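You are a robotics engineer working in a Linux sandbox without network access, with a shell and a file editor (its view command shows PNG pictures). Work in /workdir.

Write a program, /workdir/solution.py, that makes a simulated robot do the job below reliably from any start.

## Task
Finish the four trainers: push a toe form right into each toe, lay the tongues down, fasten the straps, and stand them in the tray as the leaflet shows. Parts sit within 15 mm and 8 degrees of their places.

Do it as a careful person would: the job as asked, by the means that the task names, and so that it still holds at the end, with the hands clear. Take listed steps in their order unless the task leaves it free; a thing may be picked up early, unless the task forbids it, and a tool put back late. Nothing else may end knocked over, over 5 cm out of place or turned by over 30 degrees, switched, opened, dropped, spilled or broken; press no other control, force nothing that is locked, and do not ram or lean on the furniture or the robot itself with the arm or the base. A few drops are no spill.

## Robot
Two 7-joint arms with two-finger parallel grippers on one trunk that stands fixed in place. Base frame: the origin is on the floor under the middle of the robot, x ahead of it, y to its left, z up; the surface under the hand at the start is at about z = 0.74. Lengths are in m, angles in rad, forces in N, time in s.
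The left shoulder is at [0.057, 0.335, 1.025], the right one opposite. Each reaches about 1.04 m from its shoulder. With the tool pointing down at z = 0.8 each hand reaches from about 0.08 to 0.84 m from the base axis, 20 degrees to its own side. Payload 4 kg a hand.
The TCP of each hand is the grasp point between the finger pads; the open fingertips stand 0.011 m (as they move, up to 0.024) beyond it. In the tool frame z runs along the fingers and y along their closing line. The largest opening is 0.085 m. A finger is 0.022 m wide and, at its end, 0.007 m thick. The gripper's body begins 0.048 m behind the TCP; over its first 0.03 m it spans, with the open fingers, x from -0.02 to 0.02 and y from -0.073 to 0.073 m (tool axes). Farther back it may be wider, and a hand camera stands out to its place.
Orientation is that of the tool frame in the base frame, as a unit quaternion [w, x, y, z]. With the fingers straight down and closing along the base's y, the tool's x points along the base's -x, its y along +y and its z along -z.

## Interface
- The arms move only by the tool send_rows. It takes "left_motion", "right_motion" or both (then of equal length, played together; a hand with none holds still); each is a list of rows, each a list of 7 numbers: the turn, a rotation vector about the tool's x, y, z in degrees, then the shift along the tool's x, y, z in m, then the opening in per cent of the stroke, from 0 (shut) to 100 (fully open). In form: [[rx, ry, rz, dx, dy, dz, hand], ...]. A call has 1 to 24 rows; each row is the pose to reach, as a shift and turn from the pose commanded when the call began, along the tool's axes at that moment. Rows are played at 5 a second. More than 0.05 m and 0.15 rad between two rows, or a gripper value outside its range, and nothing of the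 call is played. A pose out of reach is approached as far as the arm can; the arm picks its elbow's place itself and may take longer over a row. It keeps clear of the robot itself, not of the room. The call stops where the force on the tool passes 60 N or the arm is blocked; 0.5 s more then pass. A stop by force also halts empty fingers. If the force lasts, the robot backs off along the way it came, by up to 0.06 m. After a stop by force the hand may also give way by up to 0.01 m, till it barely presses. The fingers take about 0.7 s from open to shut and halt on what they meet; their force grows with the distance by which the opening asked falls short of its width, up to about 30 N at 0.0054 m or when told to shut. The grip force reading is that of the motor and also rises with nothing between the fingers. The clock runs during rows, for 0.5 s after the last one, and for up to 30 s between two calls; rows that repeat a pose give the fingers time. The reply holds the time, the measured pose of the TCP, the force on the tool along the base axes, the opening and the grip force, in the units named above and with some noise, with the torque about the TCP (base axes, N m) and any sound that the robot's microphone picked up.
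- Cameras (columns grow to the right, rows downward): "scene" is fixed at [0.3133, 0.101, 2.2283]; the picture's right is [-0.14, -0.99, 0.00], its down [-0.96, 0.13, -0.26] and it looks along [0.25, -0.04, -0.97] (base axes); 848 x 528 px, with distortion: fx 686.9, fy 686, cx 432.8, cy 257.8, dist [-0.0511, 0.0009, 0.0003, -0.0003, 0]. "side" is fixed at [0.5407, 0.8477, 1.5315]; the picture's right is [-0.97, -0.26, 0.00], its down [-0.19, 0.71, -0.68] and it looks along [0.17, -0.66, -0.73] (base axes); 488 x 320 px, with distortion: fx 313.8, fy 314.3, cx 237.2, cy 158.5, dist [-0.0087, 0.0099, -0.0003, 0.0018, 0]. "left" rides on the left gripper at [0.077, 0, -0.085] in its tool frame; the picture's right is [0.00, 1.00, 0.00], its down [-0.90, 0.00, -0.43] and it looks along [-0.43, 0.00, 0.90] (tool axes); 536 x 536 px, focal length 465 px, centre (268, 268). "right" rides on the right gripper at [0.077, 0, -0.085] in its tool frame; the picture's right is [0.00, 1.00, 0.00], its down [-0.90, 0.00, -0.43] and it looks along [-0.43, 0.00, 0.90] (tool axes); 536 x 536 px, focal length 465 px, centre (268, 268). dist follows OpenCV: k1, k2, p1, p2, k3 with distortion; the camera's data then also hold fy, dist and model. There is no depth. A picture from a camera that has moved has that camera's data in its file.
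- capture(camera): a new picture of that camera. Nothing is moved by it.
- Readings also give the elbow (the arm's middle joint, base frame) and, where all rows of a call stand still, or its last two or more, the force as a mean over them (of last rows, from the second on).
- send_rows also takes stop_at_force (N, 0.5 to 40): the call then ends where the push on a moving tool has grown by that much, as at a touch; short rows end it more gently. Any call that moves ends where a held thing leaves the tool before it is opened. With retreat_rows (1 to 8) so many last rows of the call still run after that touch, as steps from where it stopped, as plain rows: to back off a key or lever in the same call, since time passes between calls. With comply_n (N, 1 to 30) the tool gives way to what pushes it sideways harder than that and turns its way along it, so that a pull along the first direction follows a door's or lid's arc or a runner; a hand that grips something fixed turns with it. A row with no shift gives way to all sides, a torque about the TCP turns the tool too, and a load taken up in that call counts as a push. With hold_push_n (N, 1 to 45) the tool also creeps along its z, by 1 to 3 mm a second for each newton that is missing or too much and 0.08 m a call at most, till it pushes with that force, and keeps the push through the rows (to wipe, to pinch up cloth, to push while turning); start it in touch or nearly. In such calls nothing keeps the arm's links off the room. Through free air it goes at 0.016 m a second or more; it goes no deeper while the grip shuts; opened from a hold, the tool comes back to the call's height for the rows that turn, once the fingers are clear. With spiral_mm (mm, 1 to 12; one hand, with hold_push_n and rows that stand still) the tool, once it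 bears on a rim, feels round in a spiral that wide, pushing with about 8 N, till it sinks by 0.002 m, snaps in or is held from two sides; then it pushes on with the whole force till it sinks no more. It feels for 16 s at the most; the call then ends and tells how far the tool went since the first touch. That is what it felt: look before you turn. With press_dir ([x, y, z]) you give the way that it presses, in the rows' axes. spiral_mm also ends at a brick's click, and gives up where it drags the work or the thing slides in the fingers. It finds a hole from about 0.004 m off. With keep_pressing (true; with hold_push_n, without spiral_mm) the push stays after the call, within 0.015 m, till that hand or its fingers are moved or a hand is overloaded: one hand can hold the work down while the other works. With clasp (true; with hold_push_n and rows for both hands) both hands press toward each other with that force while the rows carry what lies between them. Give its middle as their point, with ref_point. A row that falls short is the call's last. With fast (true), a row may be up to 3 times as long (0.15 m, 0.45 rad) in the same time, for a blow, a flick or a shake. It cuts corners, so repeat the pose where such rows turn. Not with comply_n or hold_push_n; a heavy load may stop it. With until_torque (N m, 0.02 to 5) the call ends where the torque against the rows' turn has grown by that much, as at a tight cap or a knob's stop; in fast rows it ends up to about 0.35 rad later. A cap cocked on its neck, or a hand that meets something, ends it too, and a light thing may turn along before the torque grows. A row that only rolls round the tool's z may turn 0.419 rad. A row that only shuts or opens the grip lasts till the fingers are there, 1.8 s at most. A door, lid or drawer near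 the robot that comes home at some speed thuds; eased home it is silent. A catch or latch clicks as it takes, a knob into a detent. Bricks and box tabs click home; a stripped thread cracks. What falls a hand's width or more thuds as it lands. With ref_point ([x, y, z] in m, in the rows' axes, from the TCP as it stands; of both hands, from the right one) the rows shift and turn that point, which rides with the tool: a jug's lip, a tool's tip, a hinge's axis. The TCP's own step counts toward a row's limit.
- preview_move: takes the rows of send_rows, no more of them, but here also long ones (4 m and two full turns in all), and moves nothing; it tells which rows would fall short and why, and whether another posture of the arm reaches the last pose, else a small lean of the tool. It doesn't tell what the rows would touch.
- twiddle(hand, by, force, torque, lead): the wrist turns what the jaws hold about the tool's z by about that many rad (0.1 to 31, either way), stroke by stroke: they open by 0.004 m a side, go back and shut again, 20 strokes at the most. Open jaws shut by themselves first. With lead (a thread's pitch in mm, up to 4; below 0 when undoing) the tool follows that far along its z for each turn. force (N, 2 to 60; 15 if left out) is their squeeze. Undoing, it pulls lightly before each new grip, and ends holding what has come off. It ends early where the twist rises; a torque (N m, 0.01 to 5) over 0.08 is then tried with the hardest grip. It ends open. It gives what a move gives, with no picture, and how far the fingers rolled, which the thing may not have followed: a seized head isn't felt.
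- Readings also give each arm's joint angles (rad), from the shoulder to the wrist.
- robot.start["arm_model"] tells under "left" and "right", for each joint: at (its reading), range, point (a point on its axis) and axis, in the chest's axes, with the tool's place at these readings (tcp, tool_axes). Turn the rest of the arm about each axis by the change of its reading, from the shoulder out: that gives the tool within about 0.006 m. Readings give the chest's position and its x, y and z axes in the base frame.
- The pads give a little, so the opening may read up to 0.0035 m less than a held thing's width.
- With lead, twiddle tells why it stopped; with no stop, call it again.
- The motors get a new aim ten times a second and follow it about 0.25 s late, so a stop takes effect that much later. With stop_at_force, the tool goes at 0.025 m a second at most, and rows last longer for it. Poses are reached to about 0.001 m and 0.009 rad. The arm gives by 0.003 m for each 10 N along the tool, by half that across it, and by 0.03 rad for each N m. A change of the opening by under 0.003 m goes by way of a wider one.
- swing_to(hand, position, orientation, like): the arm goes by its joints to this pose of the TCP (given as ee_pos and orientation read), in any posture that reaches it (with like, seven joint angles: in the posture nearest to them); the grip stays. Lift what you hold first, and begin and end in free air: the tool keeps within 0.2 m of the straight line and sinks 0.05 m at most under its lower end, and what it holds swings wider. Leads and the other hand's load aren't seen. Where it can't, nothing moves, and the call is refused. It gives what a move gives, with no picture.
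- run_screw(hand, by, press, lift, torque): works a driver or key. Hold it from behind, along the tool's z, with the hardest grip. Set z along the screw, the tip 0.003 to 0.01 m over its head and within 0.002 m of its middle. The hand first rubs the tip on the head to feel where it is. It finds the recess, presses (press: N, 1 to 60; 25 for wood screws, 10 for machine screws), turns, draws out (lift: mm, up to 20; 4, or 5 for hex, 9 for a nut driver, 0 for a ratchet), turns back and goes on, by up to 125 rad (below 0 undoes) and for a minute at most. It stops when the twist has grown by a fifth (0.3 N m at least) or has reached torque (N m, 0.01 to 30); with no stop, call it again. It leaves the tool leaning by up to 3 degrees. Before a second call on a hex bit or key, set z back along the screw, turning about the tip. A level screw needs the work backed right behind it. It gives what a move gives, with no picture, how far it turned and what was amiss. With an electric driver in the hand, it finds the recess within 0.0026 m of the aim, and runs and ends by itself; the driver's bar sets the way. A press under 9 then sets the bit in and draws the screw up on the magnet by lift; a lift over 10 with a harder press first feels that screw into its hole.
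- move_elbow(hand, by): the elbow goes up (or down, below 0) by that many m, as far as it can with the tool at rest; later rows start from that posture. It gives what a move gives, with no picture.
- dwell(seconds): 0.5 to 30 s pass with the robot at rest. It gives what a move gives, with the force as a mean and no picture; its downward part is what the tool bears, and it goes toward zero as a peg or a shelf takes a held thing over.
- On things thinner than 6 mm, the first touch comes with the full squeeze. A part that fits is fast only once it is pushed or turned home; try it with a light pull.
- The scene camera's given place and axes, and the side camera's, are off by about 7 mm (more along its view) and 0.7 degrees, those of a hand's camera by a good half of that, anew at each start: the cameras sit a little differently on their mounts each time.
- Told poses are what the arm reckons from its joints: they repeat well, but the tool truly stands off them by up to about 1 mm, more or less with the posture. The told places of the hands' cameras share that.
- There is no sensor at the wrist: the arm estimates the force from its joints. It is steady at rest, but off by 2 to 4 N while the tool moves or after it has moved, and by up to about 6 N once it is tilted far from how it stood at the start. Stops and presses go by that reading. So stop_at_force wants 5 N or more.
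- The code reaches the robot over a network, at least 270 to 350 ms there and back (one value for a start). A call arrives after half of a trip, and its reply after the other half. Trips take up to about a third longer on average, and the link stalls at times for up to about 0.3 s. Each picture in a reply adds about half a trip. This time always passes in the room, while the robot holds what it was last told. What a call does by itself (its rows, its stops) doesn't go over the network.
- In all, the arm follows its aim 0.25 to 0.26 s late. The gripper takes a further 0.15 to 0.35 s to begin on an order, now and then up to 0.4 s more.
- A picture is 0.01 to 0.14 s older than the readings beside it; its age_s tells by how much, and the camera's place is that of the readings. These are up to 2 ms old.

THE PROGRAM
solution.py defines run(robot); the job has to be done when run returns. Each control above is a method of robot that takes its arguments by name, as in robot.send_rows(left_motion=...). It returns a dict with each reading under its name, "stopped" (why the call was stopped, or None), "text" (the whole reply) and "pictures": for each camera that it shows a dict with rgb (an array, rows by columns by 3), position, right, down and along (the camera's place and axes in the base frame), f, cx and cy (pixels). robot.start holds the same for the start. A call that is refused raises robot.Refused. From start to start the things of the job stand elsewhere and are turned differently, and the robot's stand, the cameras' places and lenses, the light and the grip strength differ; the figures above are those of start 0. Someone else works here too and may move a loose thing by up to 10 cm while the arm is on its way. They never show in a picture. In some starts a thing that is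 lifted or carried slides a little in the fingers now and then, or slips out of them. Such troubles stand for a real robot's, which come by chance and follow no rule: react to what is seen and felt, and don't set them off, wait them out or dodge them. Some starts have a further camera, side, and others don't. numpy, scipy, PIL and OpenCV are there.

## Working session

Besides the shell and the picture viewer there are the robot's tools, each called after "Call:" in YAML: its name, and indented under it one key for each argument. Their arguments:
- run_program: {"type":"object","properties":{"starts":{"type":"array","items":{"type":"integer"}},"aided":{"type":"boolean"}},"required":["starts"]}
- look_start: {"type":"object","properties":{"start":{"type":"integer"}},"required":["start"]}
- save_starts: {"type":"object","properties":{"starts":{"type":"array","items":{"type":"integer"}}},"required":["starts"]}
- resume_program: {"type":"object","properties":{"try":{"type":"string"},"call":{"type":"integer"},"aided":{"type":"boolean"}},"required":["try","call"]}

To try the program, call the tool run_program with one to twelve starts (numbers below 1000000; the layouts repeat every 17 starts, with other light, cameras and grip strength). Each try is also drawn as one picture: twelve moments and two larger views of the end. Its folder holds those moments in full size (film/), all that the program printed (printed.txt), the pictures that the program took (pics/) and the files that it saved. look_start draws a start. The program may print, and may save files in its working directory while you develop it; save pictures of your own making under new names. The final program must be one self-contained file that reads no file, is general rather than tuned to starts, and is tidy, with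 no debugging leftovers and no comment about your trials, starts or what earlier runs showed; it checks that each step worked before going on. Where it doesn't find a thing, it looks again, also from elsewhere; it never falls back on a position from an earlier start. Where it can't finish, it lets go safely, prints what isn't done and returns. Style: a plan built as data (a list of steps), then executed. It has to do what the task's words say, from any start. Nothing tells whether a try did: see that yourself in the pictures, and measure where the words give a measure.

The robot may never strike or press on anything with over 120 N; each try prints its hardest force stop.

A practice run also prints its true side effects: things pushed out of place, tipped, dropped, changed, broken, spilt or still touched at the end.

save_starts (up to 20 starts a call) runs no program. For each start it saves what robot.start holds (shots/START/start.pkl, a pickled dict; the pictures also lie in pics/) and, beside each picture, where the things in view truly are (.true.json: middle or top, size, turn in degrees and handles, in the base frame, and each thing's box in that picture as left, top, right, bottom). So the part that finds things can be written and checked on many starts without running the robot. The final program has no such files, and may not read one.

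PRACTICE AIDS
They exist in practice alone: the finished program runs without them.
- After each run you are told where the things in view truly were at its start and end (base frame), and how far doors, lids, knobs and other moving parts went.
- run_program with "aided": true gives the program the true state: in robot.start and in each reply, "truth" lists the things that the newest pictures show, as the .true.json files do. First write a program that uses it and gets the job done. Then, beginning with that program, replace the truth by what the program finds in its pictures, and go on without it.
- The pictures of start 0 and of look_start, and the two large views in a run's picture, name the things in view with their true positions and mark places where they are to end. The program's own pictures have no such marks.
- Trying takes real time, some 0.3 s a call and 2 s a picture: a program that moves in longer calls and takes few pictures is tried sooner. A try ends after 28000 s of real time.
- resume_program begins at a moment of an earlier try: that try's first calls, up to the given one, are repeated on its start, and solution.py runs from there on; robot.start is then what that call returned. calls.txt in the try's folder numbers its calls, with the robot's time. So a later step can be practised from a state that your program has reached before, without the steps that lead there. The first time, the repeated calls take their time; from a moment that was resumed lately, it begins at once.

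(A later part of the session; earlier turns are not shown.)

```bash
cd /workdir && cat src/1_geometry.py src/2_shapes.py
```

```text
"""Finish four trainers: toe forms in, tongues down, straps fastened, then into the tray.

The hand cameras find the things by fitting their known shapes to the pictures. Each motion is
chosen from a family of tool poses that is checked for reach and for room, and each step of the
plan is checked by sight before the next one begins.

Poses are 4x4 matrices in metres, angles are in degrees. A thing's own frame has its origin under
its middle, x toward its toe or nose and z up; shapes are given in that frame in millimetres.
"""
import heapq
import itertools
import math
from collections import Counter
from contextlib import suppress
from dataclasses import dataclass, replace
from functools import lru_cache, partial

import cv2
import numpy as np
from scipy.optimize import least_squares
from scipy.spatial import cKDTree
from scipy.spatial.transform import Rotation

HANDS = ("left", "right")
TABLE_Z = 0.74
FULL_GAP = 0.085


class Setback(Exception):
    """Something did not work; the step it belongs to may be tried again."""


class DeadEnd(Setback):
    """Something that trying again will not change."""


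# ---------------------------------------------------------------------------------- geometry

def mm(*values):
    return np.array(values, float) / 1000


def turn(axis, degrees):
    c, s = math.cos(math.radians(degrees)), math.sin(math.radians(degrees))
    i, j = {"x": (1, 2), "y": (2, 0), "z": (0, 1)}[axis]
    matrix = np.eye(3)
    matrix[i, i], matrix[i, j], matrix[j, i], matrix[j, j] = c, -s, s, c
    return matrix


def pose(position=(0, 0, 0), rotation=None):
    matrix = np.eye(4)
    matrix[:3, 3] = position
    if rotation is not None:
        matrix[:3, :3] = rotation
    return matrix


def level(x, y, yaw, z=0.0):
    return pose((x, y, z), turn("z", yaw))


def heading(frame):
    return math.degrees(math.atan2(frame[1, 0], frame[0, 0]))


def wrapped(degrees):
    return (degrees + 180) % 360 - 180


def inverse(frame):
    return pose(-frame[:3, :3].T @ frame[:3, 3], frame[:3, :3].T)


def carry(frame, points):
    return np.asarray(points) @ frame[:3, :3].T + frame[:3, 3]


def shifted(frame, x=0.0, y=0.0, z=0.0):
    return pose((x, y, z)) @ frame


def apart(a, b):
    """Level distance and difference of heading between two poses."""
    return math.dist(a[:2, 3], b[:2, 3]), abs(wrapped(heading(a) - heading(b)))


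def aim(yaw=0.0, pitch=0.0, roll=0.0, spin=0.0):
    """Tool rotation: fingers down and camera ahead, then leaning ahead and to the left."""
    lean = turn("z", yaw) @ turn("x", roll) @ turn("y", -pitch)
    return lean @ turn("z", spin) @ np.diag([1.0, -1.0, -1.0])


def subdivided(start, goals, step, degrees=7.5):
    """Poses after start that lead through the goals in steps no larger than those given."""
    poses = []
    for goal in goals:
        shift = goal[:3, 3] - start[:3, 3]
        twist = Rotation.from_matrix(start[:3, :3].T @ goal[:3, :3]).as_rotvec()
        count = max(1, math.ceil(np.linalg.norm(shift) / step),
                    math.ceil(math.degrees(np.linalg.norm(twist)) / degrees))
        shares = np.arange(1, count + 1)[:, None] / count
        turns = Rotation.from_rotvec(shares * twist).as_matrix()
        poses += [pose(start[:3, 3] + share * shift, start[:3, :3] @ part)
                  for share, part in zip(shares, turns)]
        start = goal
    return poses


def ring(half, z=None):
    """Closed outline in metres from its left half in millimetres."""
    left = np.array([row if z is None else (*row, z) for row in half], float) / 1000
    return np.vstack([left, left[::-1] * (1, -1, 1)])


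def resampled(line, count):
    run = np.r_[0, np.cumsum(np.linalg.norm(np.diff(line, axis=0), axis=1))]
    marks = np.linspace(0, run[-1], count)
    return np.column_stack([np.interp(marks, run, column) for column in line.T])


def skin(*lines, spacing=0.008):
    """Points on the surface that spans the given lines."""
    length = max(np.linalg.norm(np.diff(line, axis=0), axis=1).sum() for line in lines)
    lines = [resampled(line, math.ceil(length / spacing) + 1) for line in lines]
    points = [lines[0]]
    for lower, upper in zip(lines, lines[1:]):
        points += [np.linspace(a, b, math.ceil(math.dist(a, b) / spacing) + 1)[1:]
                   for a, b in zip(lower, upper)]
    return np.vstack(points)


def lattice(xs, ys, z):
    """A level grid of points in metres from its marks in millimetres."""
    return np.stack(np.meshgrid(xs, ys, z, indexing="ij"), -1)[:, :, 0] / 1000


def corners(boxes):
    """Corner points of boxes given as rows (x0, x1, y0, y1, z0, z1)."""
    picks = list(itertools.product((0, 1), (2, 3), (4, 5)))
    return np.asarray(boxes)[:, picks]


def ramp(value, low, high):
    return np.clip((value - low) / (high - low), 0, 1)


# ------------------------------------------------------------------------------------ shapes

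SOLE = [(-113, 0), (-110, 15), (-100, 29), (-85, 37), (-65, 38), (-40, 38), (-10, 40), (20, 42),
        (50, 43), (80, 38), (100, 30), (114, 17), (121, 0)]
UPPER = [(-103, 0), (-98, 16), (-80, 28), (-50, 34), (-20, 38), (20, 39), (50, 38), (80, 32),
         (100, 22), (113, 0)]
COLLAR = [(-113, 0, 102), (-109, 11, 101), (-97, 19, 96), (-80, 23, 86), (-60, 28, 81),
          (-45, 31, 85), (-30, 33, 88), (-10, 33, 81), (10, 30, 73), (24, 17, 69), (30, 0, 68)]
OPENING = [(-104, 0, 102), (-100, 9, 99), (-80, 15, 86), (-60, 19, 81), (-45, 22, 85),
           (-30, 25, 88), (-10, 26, 80), (5, 22, 73), (18, 14, 68), (24, 0, 66)]
INSOLE = [(-100, 0), (-98, 16), (-80, 26), (-50, 27), (-20, 28), (20, 33), (100, 30)]
TOE_MESH = [(68, 0, 57), (66, 11, 56), (58, 20, 56), (50, 26, 54), (70, 25, 51), (90, 19, 49),
            (102, 10, 48), (106, 0, 48)]
TOE_MIDDLE = mm(81, 0, 52)
TONGUE = [(0, 0, 0), (-8, 22, 3), (-11, 27, 30), (-10, 27, 50), (-7, 16, 66), (-3, 0, 73)]
STRAP_OPEN = [(38, 62), (54, 80), (65, 111), (84, 130), (85, 150), (70, 173)]
STRAP_SHUT = [(39, 62), (34, 80), (20, 92), (0, 96), (-20, 92), (-34, 80), (-40, 60)]
FORM_SECTIONS = [(-57.5, 15.3, 39.2), (-45, 21.1, 38.8), (-30, 25.4, 37.7), (-15, 29.3, 36),
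                 (0, 30.1, 33.5), (15, 29.8, 30.4), (30, 27.9, 26.8), (42, 23.3, 22.5),
                 (50, 17.5, 17.5), (55, 10.1, 10.4), (57.5, 5.1, 1.3)]
FORM_ARCHES = [np.array([mm(x, width * math.cos(t), height * abs(math.sin(t)) ** 1.22)
                         for t in np.linspace(0, math.pi, 11)])
               for x, width, height in FORM_SECTIONS]
FORM_SHELL = skin(*FORM_ARCHES)
TAIL_HOLES = ring([(-6.7, 7.6, -1.5), (-17, 7.4, -2.5), (-4.4, 14.7, -8.5), (-14, 13, -9.5)])  # from the sticker
UPTURN = pose(mm(2.5, 0, 32), turn("y", 11) @ turn("x", 180))  # how a form lies on its back
ON_SIDE = pose(mm(0, 20, 0), turn("x", 90))
ON_NOSE = pose(mm(57, 0, 3), turn("y", 59)) @ pose(mm(-57, 0, 0))  # from where it settles on its base
WAIST = 0.048  # the opening at which a form is held
RIM = 0.058
WAIST_HEIGHT = 0.016  # just under its shoulders, which keep it from sliding out
FORK = 0.038  # the opening that fits round a form's rear without squeezing it
FORM_SPREAD = 47  # mm from its middle at which a form bears on the table, on the whole
HOME = 4.5  # mm short of the toe within which a form counts as pushed right in
TRAY_HALF = mm(131, 212)
TRAY_HEIGHT = 0.024
TRAY_FLOOR = 0.005
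BAY_WIDTH = 0.104


def disc(x, z, radius):
    angles = np.linspace(0, 2 * math.pi, 12, endpoint=False)
    return np.array([mm(x + radius * math.cos(t), radius * math.sin(t), z) for t in angles])


def rectangle(half_x, half_y, z):
    return np.array([(-half_x, -half_y, z), (half_x, -half_y, z), (half_x, half_y, z),
                     (-half_x, half_y, z), (-half_x, -half_y, z)])


def tongue_outline(down):
    return carry(pose(mm(31, 0, 68), turn("y", -60 if down else 0)), ring(TONGUE))


def strap_edges(side, shut):
    bends = STRAP_SHUT if shut else STRAP_OPEN
    return [np.array([mm(x, side * y, z) for y, z in bends]) for x in (-8, 14)]


@lru_cache(maxsize=None)
def shoe_surface(side, tongue_down, strapped):
    tongue = tongue_outline(tongue_down)
    half = len(tongue) // 2
    return np.vstack([skin(ring(SOLE, 3), ring(SOLE, 27), ring(UPPER, 45), ring(COLLAR)),
                      skin(tongue[:half], tongue[[0, half]], tongue[half:][::-1]),
                      skin(*strap_edges(side, strapped))])


@dataclass(eq=False)
class Thing:
    pose: np.ndarray

    def cloud(self):
        return carry(self.pose, self.surface)

    def __str__(self):
        return type(self).__name__.lower()


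@dataclass
class Seat:
    """How a form sits in a shoe."""

    shortfall: float = math.inf  # mm by which it is short of the toe
    skew: float = 0.0  # mm by which its tail lies left of the middle
    lie: str = "flat"  # or "perched" on the collars, "standing" between them, or "rolled" over


@dataclass(eq=False)
class Shoe(Thing):
    colour: str
    side: int  # where the strap is hinged: +1 (its left) on a right shoe, -1 on a left shoe
    seat: Seat = None
    tongue_down: bool = False
    strapped: bool = False
    straightenings: int = 0

    @property
    def filled(self):
        """The form is home, and as straight as it will go within the task's tolerance."""
        return (bool(self.seat) and self.seat.shortfall < HOME
                and abs(self.seat.skew) < min(7 + self.straightenings, 11.5))

    @property
    def surface(self):
        return shoe_surface(self.side, self.tongue_down, self.strapped)

    def __str__(self):
        return f"{self.colour} {'right' if self.side > 0 else 'left'} trainer"


@dataclass(eq=False)
class Form(Thing):
    upturned: bool = False

    @property
    def surface(self):
        return carry(UPTURN, FORM_SHELL) if self.upturned else FORM_SHELL

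    def crowds(self, frame):
        """Whether a shoe in that pose would leave no room for the fingers beside this form."""
        return bool(np.all(np.abs(carry(inverse(frame), self.pose[:3, 3])[:2]) < mm(140, 112)))


class Tray(Thing):
    """Its x runs along the bays, away from the wall that is labelled for the heels."""

    surface = np.vstack(
        [skin(rectangle(*TRAY_HALF, 0.008), rectangle(*TRAY_HALF, TRAY_HEIGHT),
              rectangle(*(TRAY_HALF - 0.004), TRAY_HEIGHT))]
        + [skin(np.array([(x, k * BAY_WIDTH, 0.012) for x in (-TRAY_HALF[0], TRAY_HALF[0])]))
           for k in (-1, 0, 1)])

    def bay(self, number):
        """Middle of a bay's floor, counted from the left as seen from the heel side."""
        return self.pose @ pose((0, (1.5 - number) * BAY_WIDTH, TRAY_FLOOR))

    def holds(self, point):
        return bool(np.all(np.abs(carry(inverse(self.pose), point)[:2]) < TRAY_HALF))


class Leaflet(Thing):
    """A card folded like a tent; its origin is the middle of its front edge."""

    edges = [mm((x, -210, z), (x, 210, z)) for x, z in ((0, 0), (170, 235), (220, 0))]
    surface = skin(*edges, spacing=0.012)


def finger_reach(gap):
    """How far the fingertips stand beyond the TCP; they swing forward as they close."""
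    return 0.011 + 0.95 * (math.sqrt(0.05715 ** 2 - (gap / 2 - 0.005) ** 2) - 0.0431)


def hand_boxes(gap):
    """The half y > 0 of the hand as boxes in the tool frame, from the fingertip to the wrist."""
    h, tip, wide = 500 * gap, 1000 * finger_reach(gap), gap / FULL_GAP
    return mm((-11, 11, h, h + 8, tip - 10, tip),
              (-11, 11, h, h + 14, tip - 40, tip - 10),
              (-14, 14, h, h + 22, tip - 46, tip - 38),
              (-20, 20, h, h + 31, tip - 60, tip - 45),
              (-20, 20, 0, 46 + 27 * wide, tip - 75, tip - 60),
              (-20, 20, 0, 62 + 11 * wide, -95, tip - 75),
              (-38, 38, 0, 42, -165, -65),
              (30, 100, 0, 24, -120, -80),
              (-60, -30, 0, 20, -120, -84),
              (40, 95, 0, 45, -168, -140),
              (-48, 48, 0, 48, -350, -140))
```

```bash
cd /workdir && cat src/3_vision.py
```

```text
# ------------------------------------------------------------------------------------ vision

CAMERA_MOUNT = pose((0.077, 0, -0.085), turn("y", -25.5) @ turn("z", 90))
TABLE_TINT = np.float32([0.62, 1.0, 0.78])

# For each kind of patch in a thing's outline: how well each class of pixel speaks for it.
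PATCHES = {
    "around": {},
    "leather": {"white": 1, "grey": 0.2, "blue": 0.5, "green": 0.5, "table": -1, "dark": -1},
    "blue": {"blue": 2, "table": -1, "dark": -1},
    "green": {"green": 2, "table": -0.5, "dark": -1},
    "lining": {"white": 0.5, "grey": 0.5, "table": -0.5, "dark": -0.3},
    "black": {"dark": 1, "white": -1, "grey": -1, "table": -1, "blue": -1, "green": -1},
    "gloss": {"dark": 1, "white": -1, "grey": 0.3, "table": -0.5, "blue": -1, "green": -1},
    "hollow": {"dark": 1, "white": -1, "grey": 0.5, "table": 0.1},
    "sticker": {"white": 2, "grey": 1, "dark": -2},
    "tongue": {"white": 0.8, "grey": 0.4, "blue": 0.8, "green": 0.8, "table": -0.5},
    "strap": {"white": 0.5, "grey": 0.1, "table": -0.5, "dark": -0.5},
    "plain": {"white": 1, "grey": 1, "table": -1, "dark": -1},
    "shaded": {"white": 1, "grey": 1, "table": -1, "dark": -0.2},
}
PATCH_CODES = {name: code for code, name in enumerate(PATCHES, 1)}


@lru_cache(maxsize=None)
def shoe_patches(colour, side, tongue_down, strapped):
    rear, front = strap_edges(side, strapped)
    parts = [("leather", np.vstack([ring(SOLE, 3), ring(SOLE, 27), ring(UPPER, 45)]), "hull"),
             ("leather", np.vstack([ring(UPPER, 45), ring(COLLAR)]), "hull"),
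             (colour, ring(TOE_MESH), "outline"),
             ("lining", ring(OPENING), "outline"),
             ("black", ring(INSOLE, 24), "lining"),
             ("sticker", disc(-60, 24, 10), "black"),
             ("tongue", tongue_outline(tongue_down), "hull")]
    parts += [("strap", np.vstack([rear[i:i + 2], front[i:i + 2]]), "hull")
              for i in range(len(rear) - 1)]
    toe_inward = level(0, 0, 1.15 * side)
    return [(kind, carry(toe_inward, points), manner) for kind, points, manner in parts]


@lru_cache(maxsize=None)
def form_patches(upturned):
    shell = carry(UPTURN if upturned else pose(), np.vstack(FORM_ARCHES))
    body = [("around", shell * (1.2, 1.35, 1), "hull"), ("black", shell, "hull")]
    if upturned:
        return body + [("hollow", shell * (0.85, 0.65, 0.6) + mm(-6, 0, 2), "hull")]
    return body + [("gloss", shell * (0.8, 0.55, 0.6) + mm(-4, 0, 12), "hull"),
                   ("sticker", disc(-31, 37.5, 8), "outline")]


def patches(thing):
    """How a thing looks: (kind, points, how it is drawn or what it shows through), in order."""
    if isinstance(thing, Shoe):
        return shoe_patches(thing.colour, thing.side, thing.tongue_down, thing.strapped)
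    if isinstance(thing, Form):
        return form_patches(thing.upturned)
    if isinstance(thing, Tray):
        body = np.vstack([rectangle(*TRAY_HALF, TRAY_HEIGHT), rectangle(*(TRAY_HALF - 0.003), 0)])
        return [("around", body * (1.1, 1.06, 1), "hull"), ("shaded", body, "hull")]
    return [("plain", np.vstack(thing.edges), "hull")]


def classify(rgb):
    """Soft classes of the pixels; the table's own green serves to even out light and cast."""
    image = cv2.GaussianBlur(rgb.astype(np.float32), (0, 0), 1.0) + 8
    red, green, blue = np.log(image).transpose(2, 0, 1)
    cloth = (2 * green - red - blue > 0.55) & (green - blue > 0.15) & (image[..., 1] > 70)
    unclipped = ramp(image.min(2), 250, 228)
    reference = np.median(image[cloth], 0) if cloth.mean() > 0.01 else 150 * TABLE_TINT
    image *= TABLE_TINT / reference
    red, green, blue = np.log(image).transpose(2, 0, 1)
    over_red, over_blue = green - red, green - blue
    cloth = (cloth & (image[..., 1] > 0.6) & (over_blue > 0.17)).astype(np.float32)
    light = ((cv2.blur(cloth * image[..., 1], (201, 201)) + 0.02)
             / (cv2.blur(cloth, (201, 201)) + 0.02))
    bright = image[..., 1] / light
    speckle = cv2.getStructuringElement(cv2.MORPH_ELLIPSE, (7, 7))
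    dark = ramp(cv2.morphologyEx(bright, cv2.MORPH_OPEN, speckle), 0.62, 0.44)
    tinted = ramp(over_red, 0.17, 0.33) * (1 - dark) * unclipped
    table = tinted * ramp(over_blue - 0.25 * over_red, -0.02, 0.05)
    mesh = ramp(over_blue, -0.10, -0.20) * (1 - dark - tinted) * unclipped
    plain = 1 - dark - tinted - mesh
    white = plain * ramp(bright, 1.0, 1.35)
    return {"dark": dark, "table": table, "green": tinted - table, "blue": mesh,
            "white": white, "grey": plain - white,
            "dyed": ramp(np.abs(np.maximum(green, blue) - red), 0.2, 0.35) * unclipped}, bright


def roughness(image, scale):
    return np.std(image - cv2.GaussianBlur(image, (0, 0), scale))


def tool_of(shot):
    told = pose(shot["position"], np.column_stack([shot[k] for k in ("right", "down", "along")]))
    return told @ inverse(CAMERA_MOUNT)


def sight_pads(shots):
    """Points on the edges of the open pads (tool frame) and the directions in which they show."""
    tip, half = finger_reach(FULL_GAP), FULL_GAP / 2
    edges = [((-0.007, half, tip), (0.007, half, tip), -1),
             ((-0.011, half, tip - 0.005), (-0.011, half, tip - 0.028), -1),
             ((0.011, half + 0.0013, tip - 0.005), (0.011, half + 0.0013, tip - 0.022), 1)]
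    spots = np.vstack([np.linspace(a, b, 16) * (1, s, 1) for a, b, _ in edges for s in (1, -1)])
    brighter = np.repeat([way * s for _, _, way in edges for s in (1, -1)], 16)
    greys = [np.log(shot["rgb"].astype(np.float32).mean(2) + 8) for shot in shots]
    focus, centre = shots[0]["f"], np.array([shots[0]["cx"], shots[0]["cy"]]) - 0.5

    def directions(changes):
        seen = carry(inverse(CAMERA_MOUNT), spots) - changes[:, None, :3]
        roll = changes[:, None, 3:] / 0.06 * (1, -1)
        return (seen[..., :2] + roll * seen[..., 1::-1]) / seen[..., 2:]

    best = np.zeros(4)
    for step, count, rolls, blur in ((0.0012, 15, 0, 3), (0.0004, 4, 4, 1.5), (0.0001, 4, 4, 1)):
        slope = np.median([np.gradient(cv2.GaussianBlur(grey, (0, 0), blur), axis=1) * blur
                           for grey in greys], 0)
        span = range(-count, count + 1)
        grid = best + step * np.array(list(itertools.product(span, span, span,
                                                             range(-rolls, rolls + 1))))
        slopes = (cv2.remap(slope, np.float32(directions(part) * focus + centre), None,
                            cv2.INTER_LINEAR) for part in np.array_split(grid, 30))
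        best = grid[np.hstack([np.tanh(4 * brighter * part).mean(1) for part in slopes]).argmax()]
    return spots, directions(best[None])[0]


def matched_rays(shots):
    """For each pair of pictures: both tool poses and the rays to the features that they share."""
    sift, matcher = cv2.SIFT_create(contrastThreshold=0.02), cv2.BFMatcher()
    marked = []
    for shot in shots:
        marks, traits = sift.detectAndCompute(cv2.cvtColor(shot["rgb"], cv2.COLOR_RGB2GRAY), None)
        if len(marks) > 10:
            plane = (np.array([m.pt for m in marks]) + 0.25 - (shot["cx"], shot["cy"])) / shot["f"]
            marked.append((tool_of(shot), np.column_stack([plane, np.ones(len(marks))]), traits))
    pairs = []
    for (tool_a, rays_a, traits_a), (tool_b, rays_b, traits_b) in itertools.combinations(marked, 2):
        sure = [(first.queryIdx, first.trainIdx)
                for first, second in matcher.knnMatch(traits_a, traits_b, k=2)
                if first.distance < 0.7 * second.distance]
        if len(sure) > 10 and math.dist(tool_a[:3, 3], tool_b[:3, 3]) > 0.05:
            in_a, in_b = np.array(sure).T
            pairs.append((tool_a, tool_b, rays_a[in_a], rays_b[in_b]))
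    return pairs


def calibrate_mount(shots):
    """The camera's true pose on the hand: the pads show where they are and shared rays meet."""
    spots, shown = sight_pads(shots)
    pairs, focus = matched_rays(shots), shots[0]["f"]

    def mount(change):
        return CAMERA_MOUNT @ pose(change[:3], Rotation.from_rotvec(change[3:]).as_matrix())

    def misfit(change):
        seen = carry(inverse(mount(change)), spots)
        errors = [focus * (seen[:, :2] / seen[:, 2:] - shown).ravel(), change[3:] / 0.02]
        for tool_a, tool_b, rays_a, rays_b in pairs:
            link = inverse(tool_a @ mount(change)) @ tool_b @ mount(change)
            normals = np.cross(link[:3, 3], rays_b @ link[:3, :3].T)
            errors.append(focus * (normals * rays_a).sum(1) / np.linalg.norm(normals, axis=1))
        return np.concatenate(errors)

    change = np.zeros(6)
    for tolerance in (8.0, 2.0, 0.6):
        change = least_squares(misfit, change, loss="cauchy", f_scale=tolerance, x_scale=0.005).x
    return mount(change)


class Picture:
    """A hand camera's picture, with the parts that the hand itself hides masked."""

    def __init__(self, shot, mount, gap):
        self.tool = tool_of(shot)
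        self.camera = self.tool @ mount
        self.focus, self.centre = shot["f"], np.array([shot["cx"], shot["cy"]]) - 0.5
        self.classes, self.bright = classify(shot["rgb"])
        self.size = self.bright.shape
        hidden = np.zeros(self.size, np.uint8)
        for box, side in itertools.product(corners(hand_boxes(gap)[:4]), (1, -1)):
            self.fill(hidden, carry(self.tool, box * (1, side, 1)), 1)
        self.free = cv2.dilate(hidden, np.ones((13, 13))) == 0
        self.evidence = np.stack([np.zeros(self.size, np.float32)] + [
            sum((weight * self.classes[name] for name, weight in weights.items()),
                np.zeros(self.size, np.float32)) for weights in PATCHES.values()])

    def project(self, points):
        seen = carry(inverse(self.camera), points)
        return seen[..., :2] / np.maximum(seen[..., 2:], 0.02) * self.focus + self.centre

    def ground(self, pixels, height):
        """Where the pixels' rays are at that height over the table."""
        rays = (pixels - self.centre) / self.focus @ self.camera[:3, :2].T + self.camera[:3, 2]
        drop = TABLE_Z + height - self.camera[2, 3]
        return self.camera[:3, 3] + rays * drop / np.minimum(rays[..., 2:], -0.05)

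    def sample(self, image, points):
        """The image at a grid of points, and which of them are in plain view."""
        u, v = np.float32(self.project(points)).transpose(2, 0, 1)
        return (cv2.remap(image, u, v, cv2.INTER_LINEAR),
                cv2.remap(np.float32(self.free), u, v, cv2.INTER_LINEAR) > 0.99)

    def fill(self, canvas, points, code, hull=True):
        outline = np.int32(np.round(self.project(points) * 16))
        cv2.fillPoly(canvas, [cv2.convexHull(outline) if hull else outline], code, shift=4)

    def draw(self, thing):
        canvas = np.zeros(self.size, np.uint8)
        for kind, points, manner in patches(thing):
            points = carry(thing.pose, points)
            if manner in PATCH_CODES:
                layer = np.zeros_like(canvas)
                self.fill(layer, points, PATCH_CODES[manner])
                canvas[(layer == canvas) & (layer > 0)] = PATCH_CODES[kind]
            else:
                self.fill(canvas, points, PATCH_CODES[kind], manner == "hull")
        return canvas

    def besides(self, things):
        """Mask of what is hidden neither by the hand nor by these things."""
        covered = np.zeros(self.size, np.uint8)
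        for thing in things:
            covered |= self.draw(thing) > PATCH_CODES["around"]
        return self.free & (cv2.dilate(covered, np.ones((5, 5))) == 0)

    def score(self, thing, mask):
        canvas = (self.draw(thing) * mask).ravel()
        pixels = np.flatnonzero(canvas)
        return float(self.evidence.reshape(len(self.evidence), -1)[canvas[pixels], pixels].sum())

    def pixel_area(self, place):
        return (carry(inverse(self.camera), place)[2] / self.focus) ** 2

    def in_view(self, thing, mask):
        u, v = np.float32(self.project(thing.cloud()[None, ::5])).transpose(2, 0, 1)
        return float(cv2.remap(np.float32(mask), u, v, cv2.INTER_NEAREST).mean())

    def blobs(self, image, mask, height, least_area):
        """Middles of the blobs of a class that cover at least that area, largest first."""
        solid = cv2.morphologyEx(np.uint8((image > 0.5) & mask), cv2.MORPH_OPEN, np.ones((7, 7)))
        _, _, stats, middles = cv2.connectedComponentsWithStats(solid)
        found = []
        for pixels, middle in zip(stats[1:, cv2.CC_STAT_AREA], middles[1:]):
            place = self.ground(middle, height)
            area = pixels * self.pixel_area(place)
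            if area > least_area:
                found.append((area, place))
        return [place for _, place in sorted(found, key=lambda entry: -entry[0])]


def likeness(thing, picture, mask):
    """How well the least convincing visible patch of a thing matches; 1 is perfect."""
    allowance = Counter()
    if isinstance(thing, Shoe):
        tests = [(thing.colour, thing.colour), ("black", "dark"),
                 ("leather", "white", "grey", thing.colour)]
        allowance[thing.colour] = 0.35  # the tongue or a form may cover much of the toe
    elif isinstance(thing, Form):
        tests = [("black", "dark"), ("around", "table", "grey", "white")]
    else:
        tests = [("shaded", "white", "grey", "dark"), ("around", "table", "dark")]
    canvas, shares = picture.draw(thing) * mask, []
    for kind, *names in tests:
        patch = canvas == PATCH_CODES[kind]
        if patch.sum() * picture.pixel_area(thing.pose[:3, 3]) > 0.0008:
            shares.append(allowance[kind]
                          + sum(picture.classes[name][patch].mean() for name in names))
    return min(shares, default=0.0)


def slide_on_table(x, y, swing):
    return level(x, y, math.degrees(swing))


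def fit(thing, views, first=0.008, last=0.0004, change=slide_on_table):
    """Move a copy of a thing till it best explains the views (picture, mask); with its score."""
    lever = 0.6 * np.abs(thing.surface).max()
    moves = [np.array(move) * sign for sign in (1, -1)
             for move in ((1, 0, 0), (0, 1, 0), (0, 0, 1), (0, 0.7, 0.7), (0, 0.7, -0.7))]

    def score(candidate):
        return sum(picture.score(candidate, mask) for picture, mask in views)

    best, step = score(thing), first
    for _ in range(60):
        before = best
        for x, y, swing in np.array(moves) * step:
            candidate = replace(thing, pose=thing.pose @ change(x, y, swing / lever))
            value = score(candidate)
            if value > best:
                best, thing = value, candidate
        if best == before:
            step /= 2
            if step < last:
                break
    return best, thing


def best_fit(guesses, views, keep=2, first=0.008):
    guesses = sorted(guesses, key=lambda guess: -sum(p.score(guess, mask) for p, mask in views))
    rough = [fit(guess, views, first, 0.002) for guess in guesses[:keep]]
    return fit(max(rough, key=lambda entry: entry[0])[1], views, 0.001)[1]


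def poses_around(place, offset, turns, z=TABLE_Z):
    """Poses of every heading that put a thing's point (offset, 0) at a place."""
    return [level(*place[:2], yaw, z) @ pose((-offset, 0, 0)) for yaw in turns]


def fit_by_toe(kinds, toe, picture, mask, floor=TABLE_Z):
    return best_fit([replace(kind, pose=frame) for kind in kinds
                     for frame in poses_around(toe, TOE_MIDDLE[0], range(0, 360, 12), floor)],
                    [(picture, mask)], keep=3)


def find_shoes(picture, kinds, others=()):
    """Upright shoes in a picture, each a copy of that one of the kinds which it resembles most."""
    found = []
    for colour in sorted({kind.colour for kind in kinds}):
        toes = picture.blobs(picture.classes[colour], picture.besides(others), TOE_MIDDLE[2], 8e-4)
        for toe in toes:
            mask = picture.besides([*others, *found])
            shoe = fit_by_toe([kind for kind in kinds if kind.colour == colour], toe, picture, mask)
            if picture.in_view(shoe, mask) > 0.55 and likeness(shoe, picture, mask) > 0.6:
                found.append(shoe)
    return found


def lies_upturned(form, picture):
    """Whether neither end of a form shows the sticker; as believed unless both are in view."""
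    ends = carry(form.pose, [disc(x, 37.5, 5.5) for x in (-31, 31)])
    values, seen = picture.sample(picture.bright, ends)
    return bool(np.percentile(values, 75, axis=1).max() < 1.2) if seen.all() else form.upturned


def find_stickers(picture, mask):
    """Places of the small bright spots that have dark all round them."""
    _, _, stats, middles = cv2.connectedComponentsWithStats(np.uint8((picture.bright > 1.2) & mask))
    places = picture.ground(middles[1:], 0.04)
    return [place for place, pixels in zip(places, stats[1:, cv2.CC_STAT_AREA])
            if 5e-5 < pixels * picture.pixel_area(place) < 4e-4
            and picture.sample(picture.classes["dark"], place + disc(0, 0, 14)[None])[0].mean() > 0.6]


def find_forms(picture, tray, mask):
    """Forms by their stickers, which tells neighbours apart, and then in the dark that is left."""
    def fitted(guesses, first):
        return best_fit(guesses, [(picture, mask & picture.besides(found))], 3, first)

    def round_about(place, offset):
        floor = TABLE_Z + (TRAY_FLOOR if tray and tray.holds(place) else 0)
        return map(Form, poses_around(place, offset, range(0, 360, 15), floor))

    def holes_ahead(frame):
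        nose = carry(frame, lattice(range(30, 47), range(-14, 15), 10))
        return roughness(np.log(picture.sample(picture.bright, nose)[0] + 0.05), 2.5)

    def is_new(place):
        return all(math.dist(place[:2], form.pose[:2, 3]) > 0.045 for form in found)

    def convinces(form):
        own = mask & picture.besides(other for other in found if other is not form)
        return picture.in_view(form, own) > 0.6 and likeness(form, picture, own) > 0.58

    found = []
    for sticker in filter(is_new, find_stickers(picture, mask)):
        found.append(fitted(round_about(sticker, -0.031), 0.004))
    blobs = picture.blobs(picture.classes["dark"], mask & picture.besides(found), 0.02, 0.0014)
    for middle in filter(is_new, blobs):
        form = fitted(round_about(middle, 0), 0.016)
        frames = [form.pose, form.pose @ level(0, 0, 180)]
        upturned = Form(min(frames, key=holes_ahead), True)
        found.append(fitted([upturned] if lies_upturned(form, picture) else map(Form, frames), 0.008))
    return list(filter(convinces, found))


def plain_blobs(views, height, least_area):
    return [middle for picture, mask in views for middle in picture.blobs(
        picture.classes["grey"] + picture.classes["white"], mask, height, least_area)]


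def find_tray(pictures, others):
    views = [(picture, picture.besides(others)) for picture in pictures]
    guesses = [Tray(frame) for middle in plain_blobs(views, TRAY_HEIGHT, 0.02)
               for frame in poses_around(middle, 0, range(-90, 90, 15))]
    guesses = [guess for guess in guesses if any(p.in_view(guess, p.free) > 0.6 for p in pictures)]
    if guesses:
        tray = best_fit(guesses, views, keep=3, first=0.032)
        if any(picture.in_view(tray, picture.free) > 0.6 and likeness(tray, picture, mask) > 0.75
               for picture, mask in views):
            return tray
    return None


def find_leaflet(pictures, table, others):
    views = [(picture, picture.besides(others)) for picture in pictures]
    guesses = [Leaflet(frame) for middle in plain_blobs(views, 0.055, 0.015)
               if table.right < middle[1] < table.left and middle[0] > table.front
               for frame in poses_around(middle, 0.04, (-15, 0, 15))]
    return best_fit(guesses, views, first=0.032) if guesses else None


@dataclass
class Table:
    front: float
    right: float
    left: float

    def bears(self, points):
        x, y = points[:, 0], points[:, 1]
        return x.min() > self.front + 0.01 and y.min() > self.right and y.max() < self.left

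    def mask(self, picture):
        pixels = np.dstack(np.meshgrid(*map(np.arange, picture.size[::-1])))
        x, y, _ = picture.ground(pixels, 0).transpose(2, 0, 1)
        return (x > self.front + 0.004) & (y > self.right + 0.004) & (y < self.left - 0.004)


def find_table(pictures):
    """The table's edges: where its green ends, seen from above, with a drop in brightness."""
    step = 0.002
    xs, ys = np.arange(0.3, 1.05, step), np.arange(-1.0, 1.0, step)
    grid = np.stack(np.meshgrid(xs, ys, TABLE_Z, indexing="ij"), -1)[:, :, 0]
    layers = [picture.sample(picture.classes["table"] * np.minimum(picture.bright, 1) ** 2, grid)
              for picture in pictures]
    cloth = np.max([values * seen for values, seen in layers], 0)

    def span(profile, places):
        inside = np.flatnonzero(profile > 0.65)
        if not len(inside):
            raise Setback("the table is not in view")
        return places[inside[0]], places[inside[-1]]

    return Table(span(np.percentile(cloth, 92, axis=1), xs)[0],
                 *span(np.percentile(cloth, 85, axis=0), ys))


def label_contrast(picture, tray):
    """How much brighter the middle of the tray's heel wall is than the rest; None if unseen."""
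    ys, zs = np.arange(-0.09, 0.091, 0.003), np.arange(0.003, 0.018, 0.001)
    wall = np.stack(np.meshgrid(0.002 - TRAY_HALF[0], ys, zs, indexing="ij"), -1)[0]
    values, seen = picture.sample(picture.bright, carry(tray.pose, wall))
    if seen.mean() < 0.95:
        return None
    columns = values.mean(1)
    return float(np.median(columns[np.abs(ys) < 0.04]) / np.median(columns[np.abs(ys) > 0.052]))


def form_seat(picture, shoe):
    """How the form sits in a shoe, told by its sticker; None if only the plain insole shows."""
    def brightness(points):
        return picture.sample(picture.bright, carry(shoe.pose, points))[0]

    def find_disc(places, radius, by_collar=False):
        """The likeliest bright disc in the dark; it may touch the tongue ahead, or a collar."""
        places = places.reshape(-1, 3)
        inside, outside = (ramp(brightness(places[:, None] + disc(0, 0, size)), 0.35, 0.6)
                           for size in (0.8 * radius, 1.3 * radius))
        outside = np.sort(outside)[:, :9] if by_collar else outside[:, 2:-1]
        contrasts = inside.mean(1) - outside.mean(1)
        return places[contrasts.argmax()], contrasts.max()

    def tail_offset():
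        frames = [level(*sticker[:2] + mm(x, y / 2), yaw, sticker[2])
                  for x in range(-2, 3) for y in range(-4, 5) for yaw in range(-18, 19, 2)]
        shade = np.log(np.minimum(picture.bright, 0.6))
        holes = np.array([carry(shoe.pose @ frame, TAIL_HOLES) for frame in frames])
        shades = picture.sample(shade - cv2.GaussianBlur(shade, (0, 0), 3.5), holes)[0]
        return 1000 * carry(frames[shades.mean(1).argmin()], mm(-26, 0, 0))[1]

    if roughness(brightness(lattice(range(-30, 12), range(-9, 10), 50)), 4) < 0.023:
        return None
    if find_disc(lattice(range(-67, -53), range(-6, 7), 24), 9.8)[1] < 0.8:  # the heel's label is hidden
        (x, y, _), contrast = find_disc(lattice(range(-62, -20), range(-16, 17), 61.5), 8.5, True)
        return Seat(19 - 1000 * x, 1300 * y) if contrast > 0.7 else Seat(lie="rolled")
    sticker, contrast = find_disc(lattice(range(-52, 25), range(-16, 17), 61.5), 8)
    x, y, _ = 1000 * sticker
    along = brightness(sticker + lattice(range(-9, 10), range(-5, 6), 0)).max(1)
    foreshortened = x < 8 and (along > 0.6 * along.max()).sum() < 10
    if contrast > (0.48 if x > 12 else 0.55) and not foreshortened:
        return Seat(19 - x, tail_offset() if x > 8 else 1.3 * y)
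    return Seat(lie="perched" if x < -22 else "standing")


def closures(picture, shoe):
    """Whether a shoe's tongue lies down and its strap runs across it, as seen from above."""
    def dyed(*lines):
        points = carry(shoe.pose, skin(*lines, spacing=0.002))
        return picture.sample(picture.classes["dyed"], points[None])[0].mean()

    tongue = dyed(*(mm((x, -15, z), (x, 15, z)) for x, z in ((-13, 93), (-23, 99))))
    uncovered = dyed(*(mm(*((x, shoe.side * y, z) for y, z in STRAP_SHUT[2:6])) for x in (-3, 7)))
    return bool(tongue > 0.4), bool(tongue > 0.4 and uncovered < 0.1)
```

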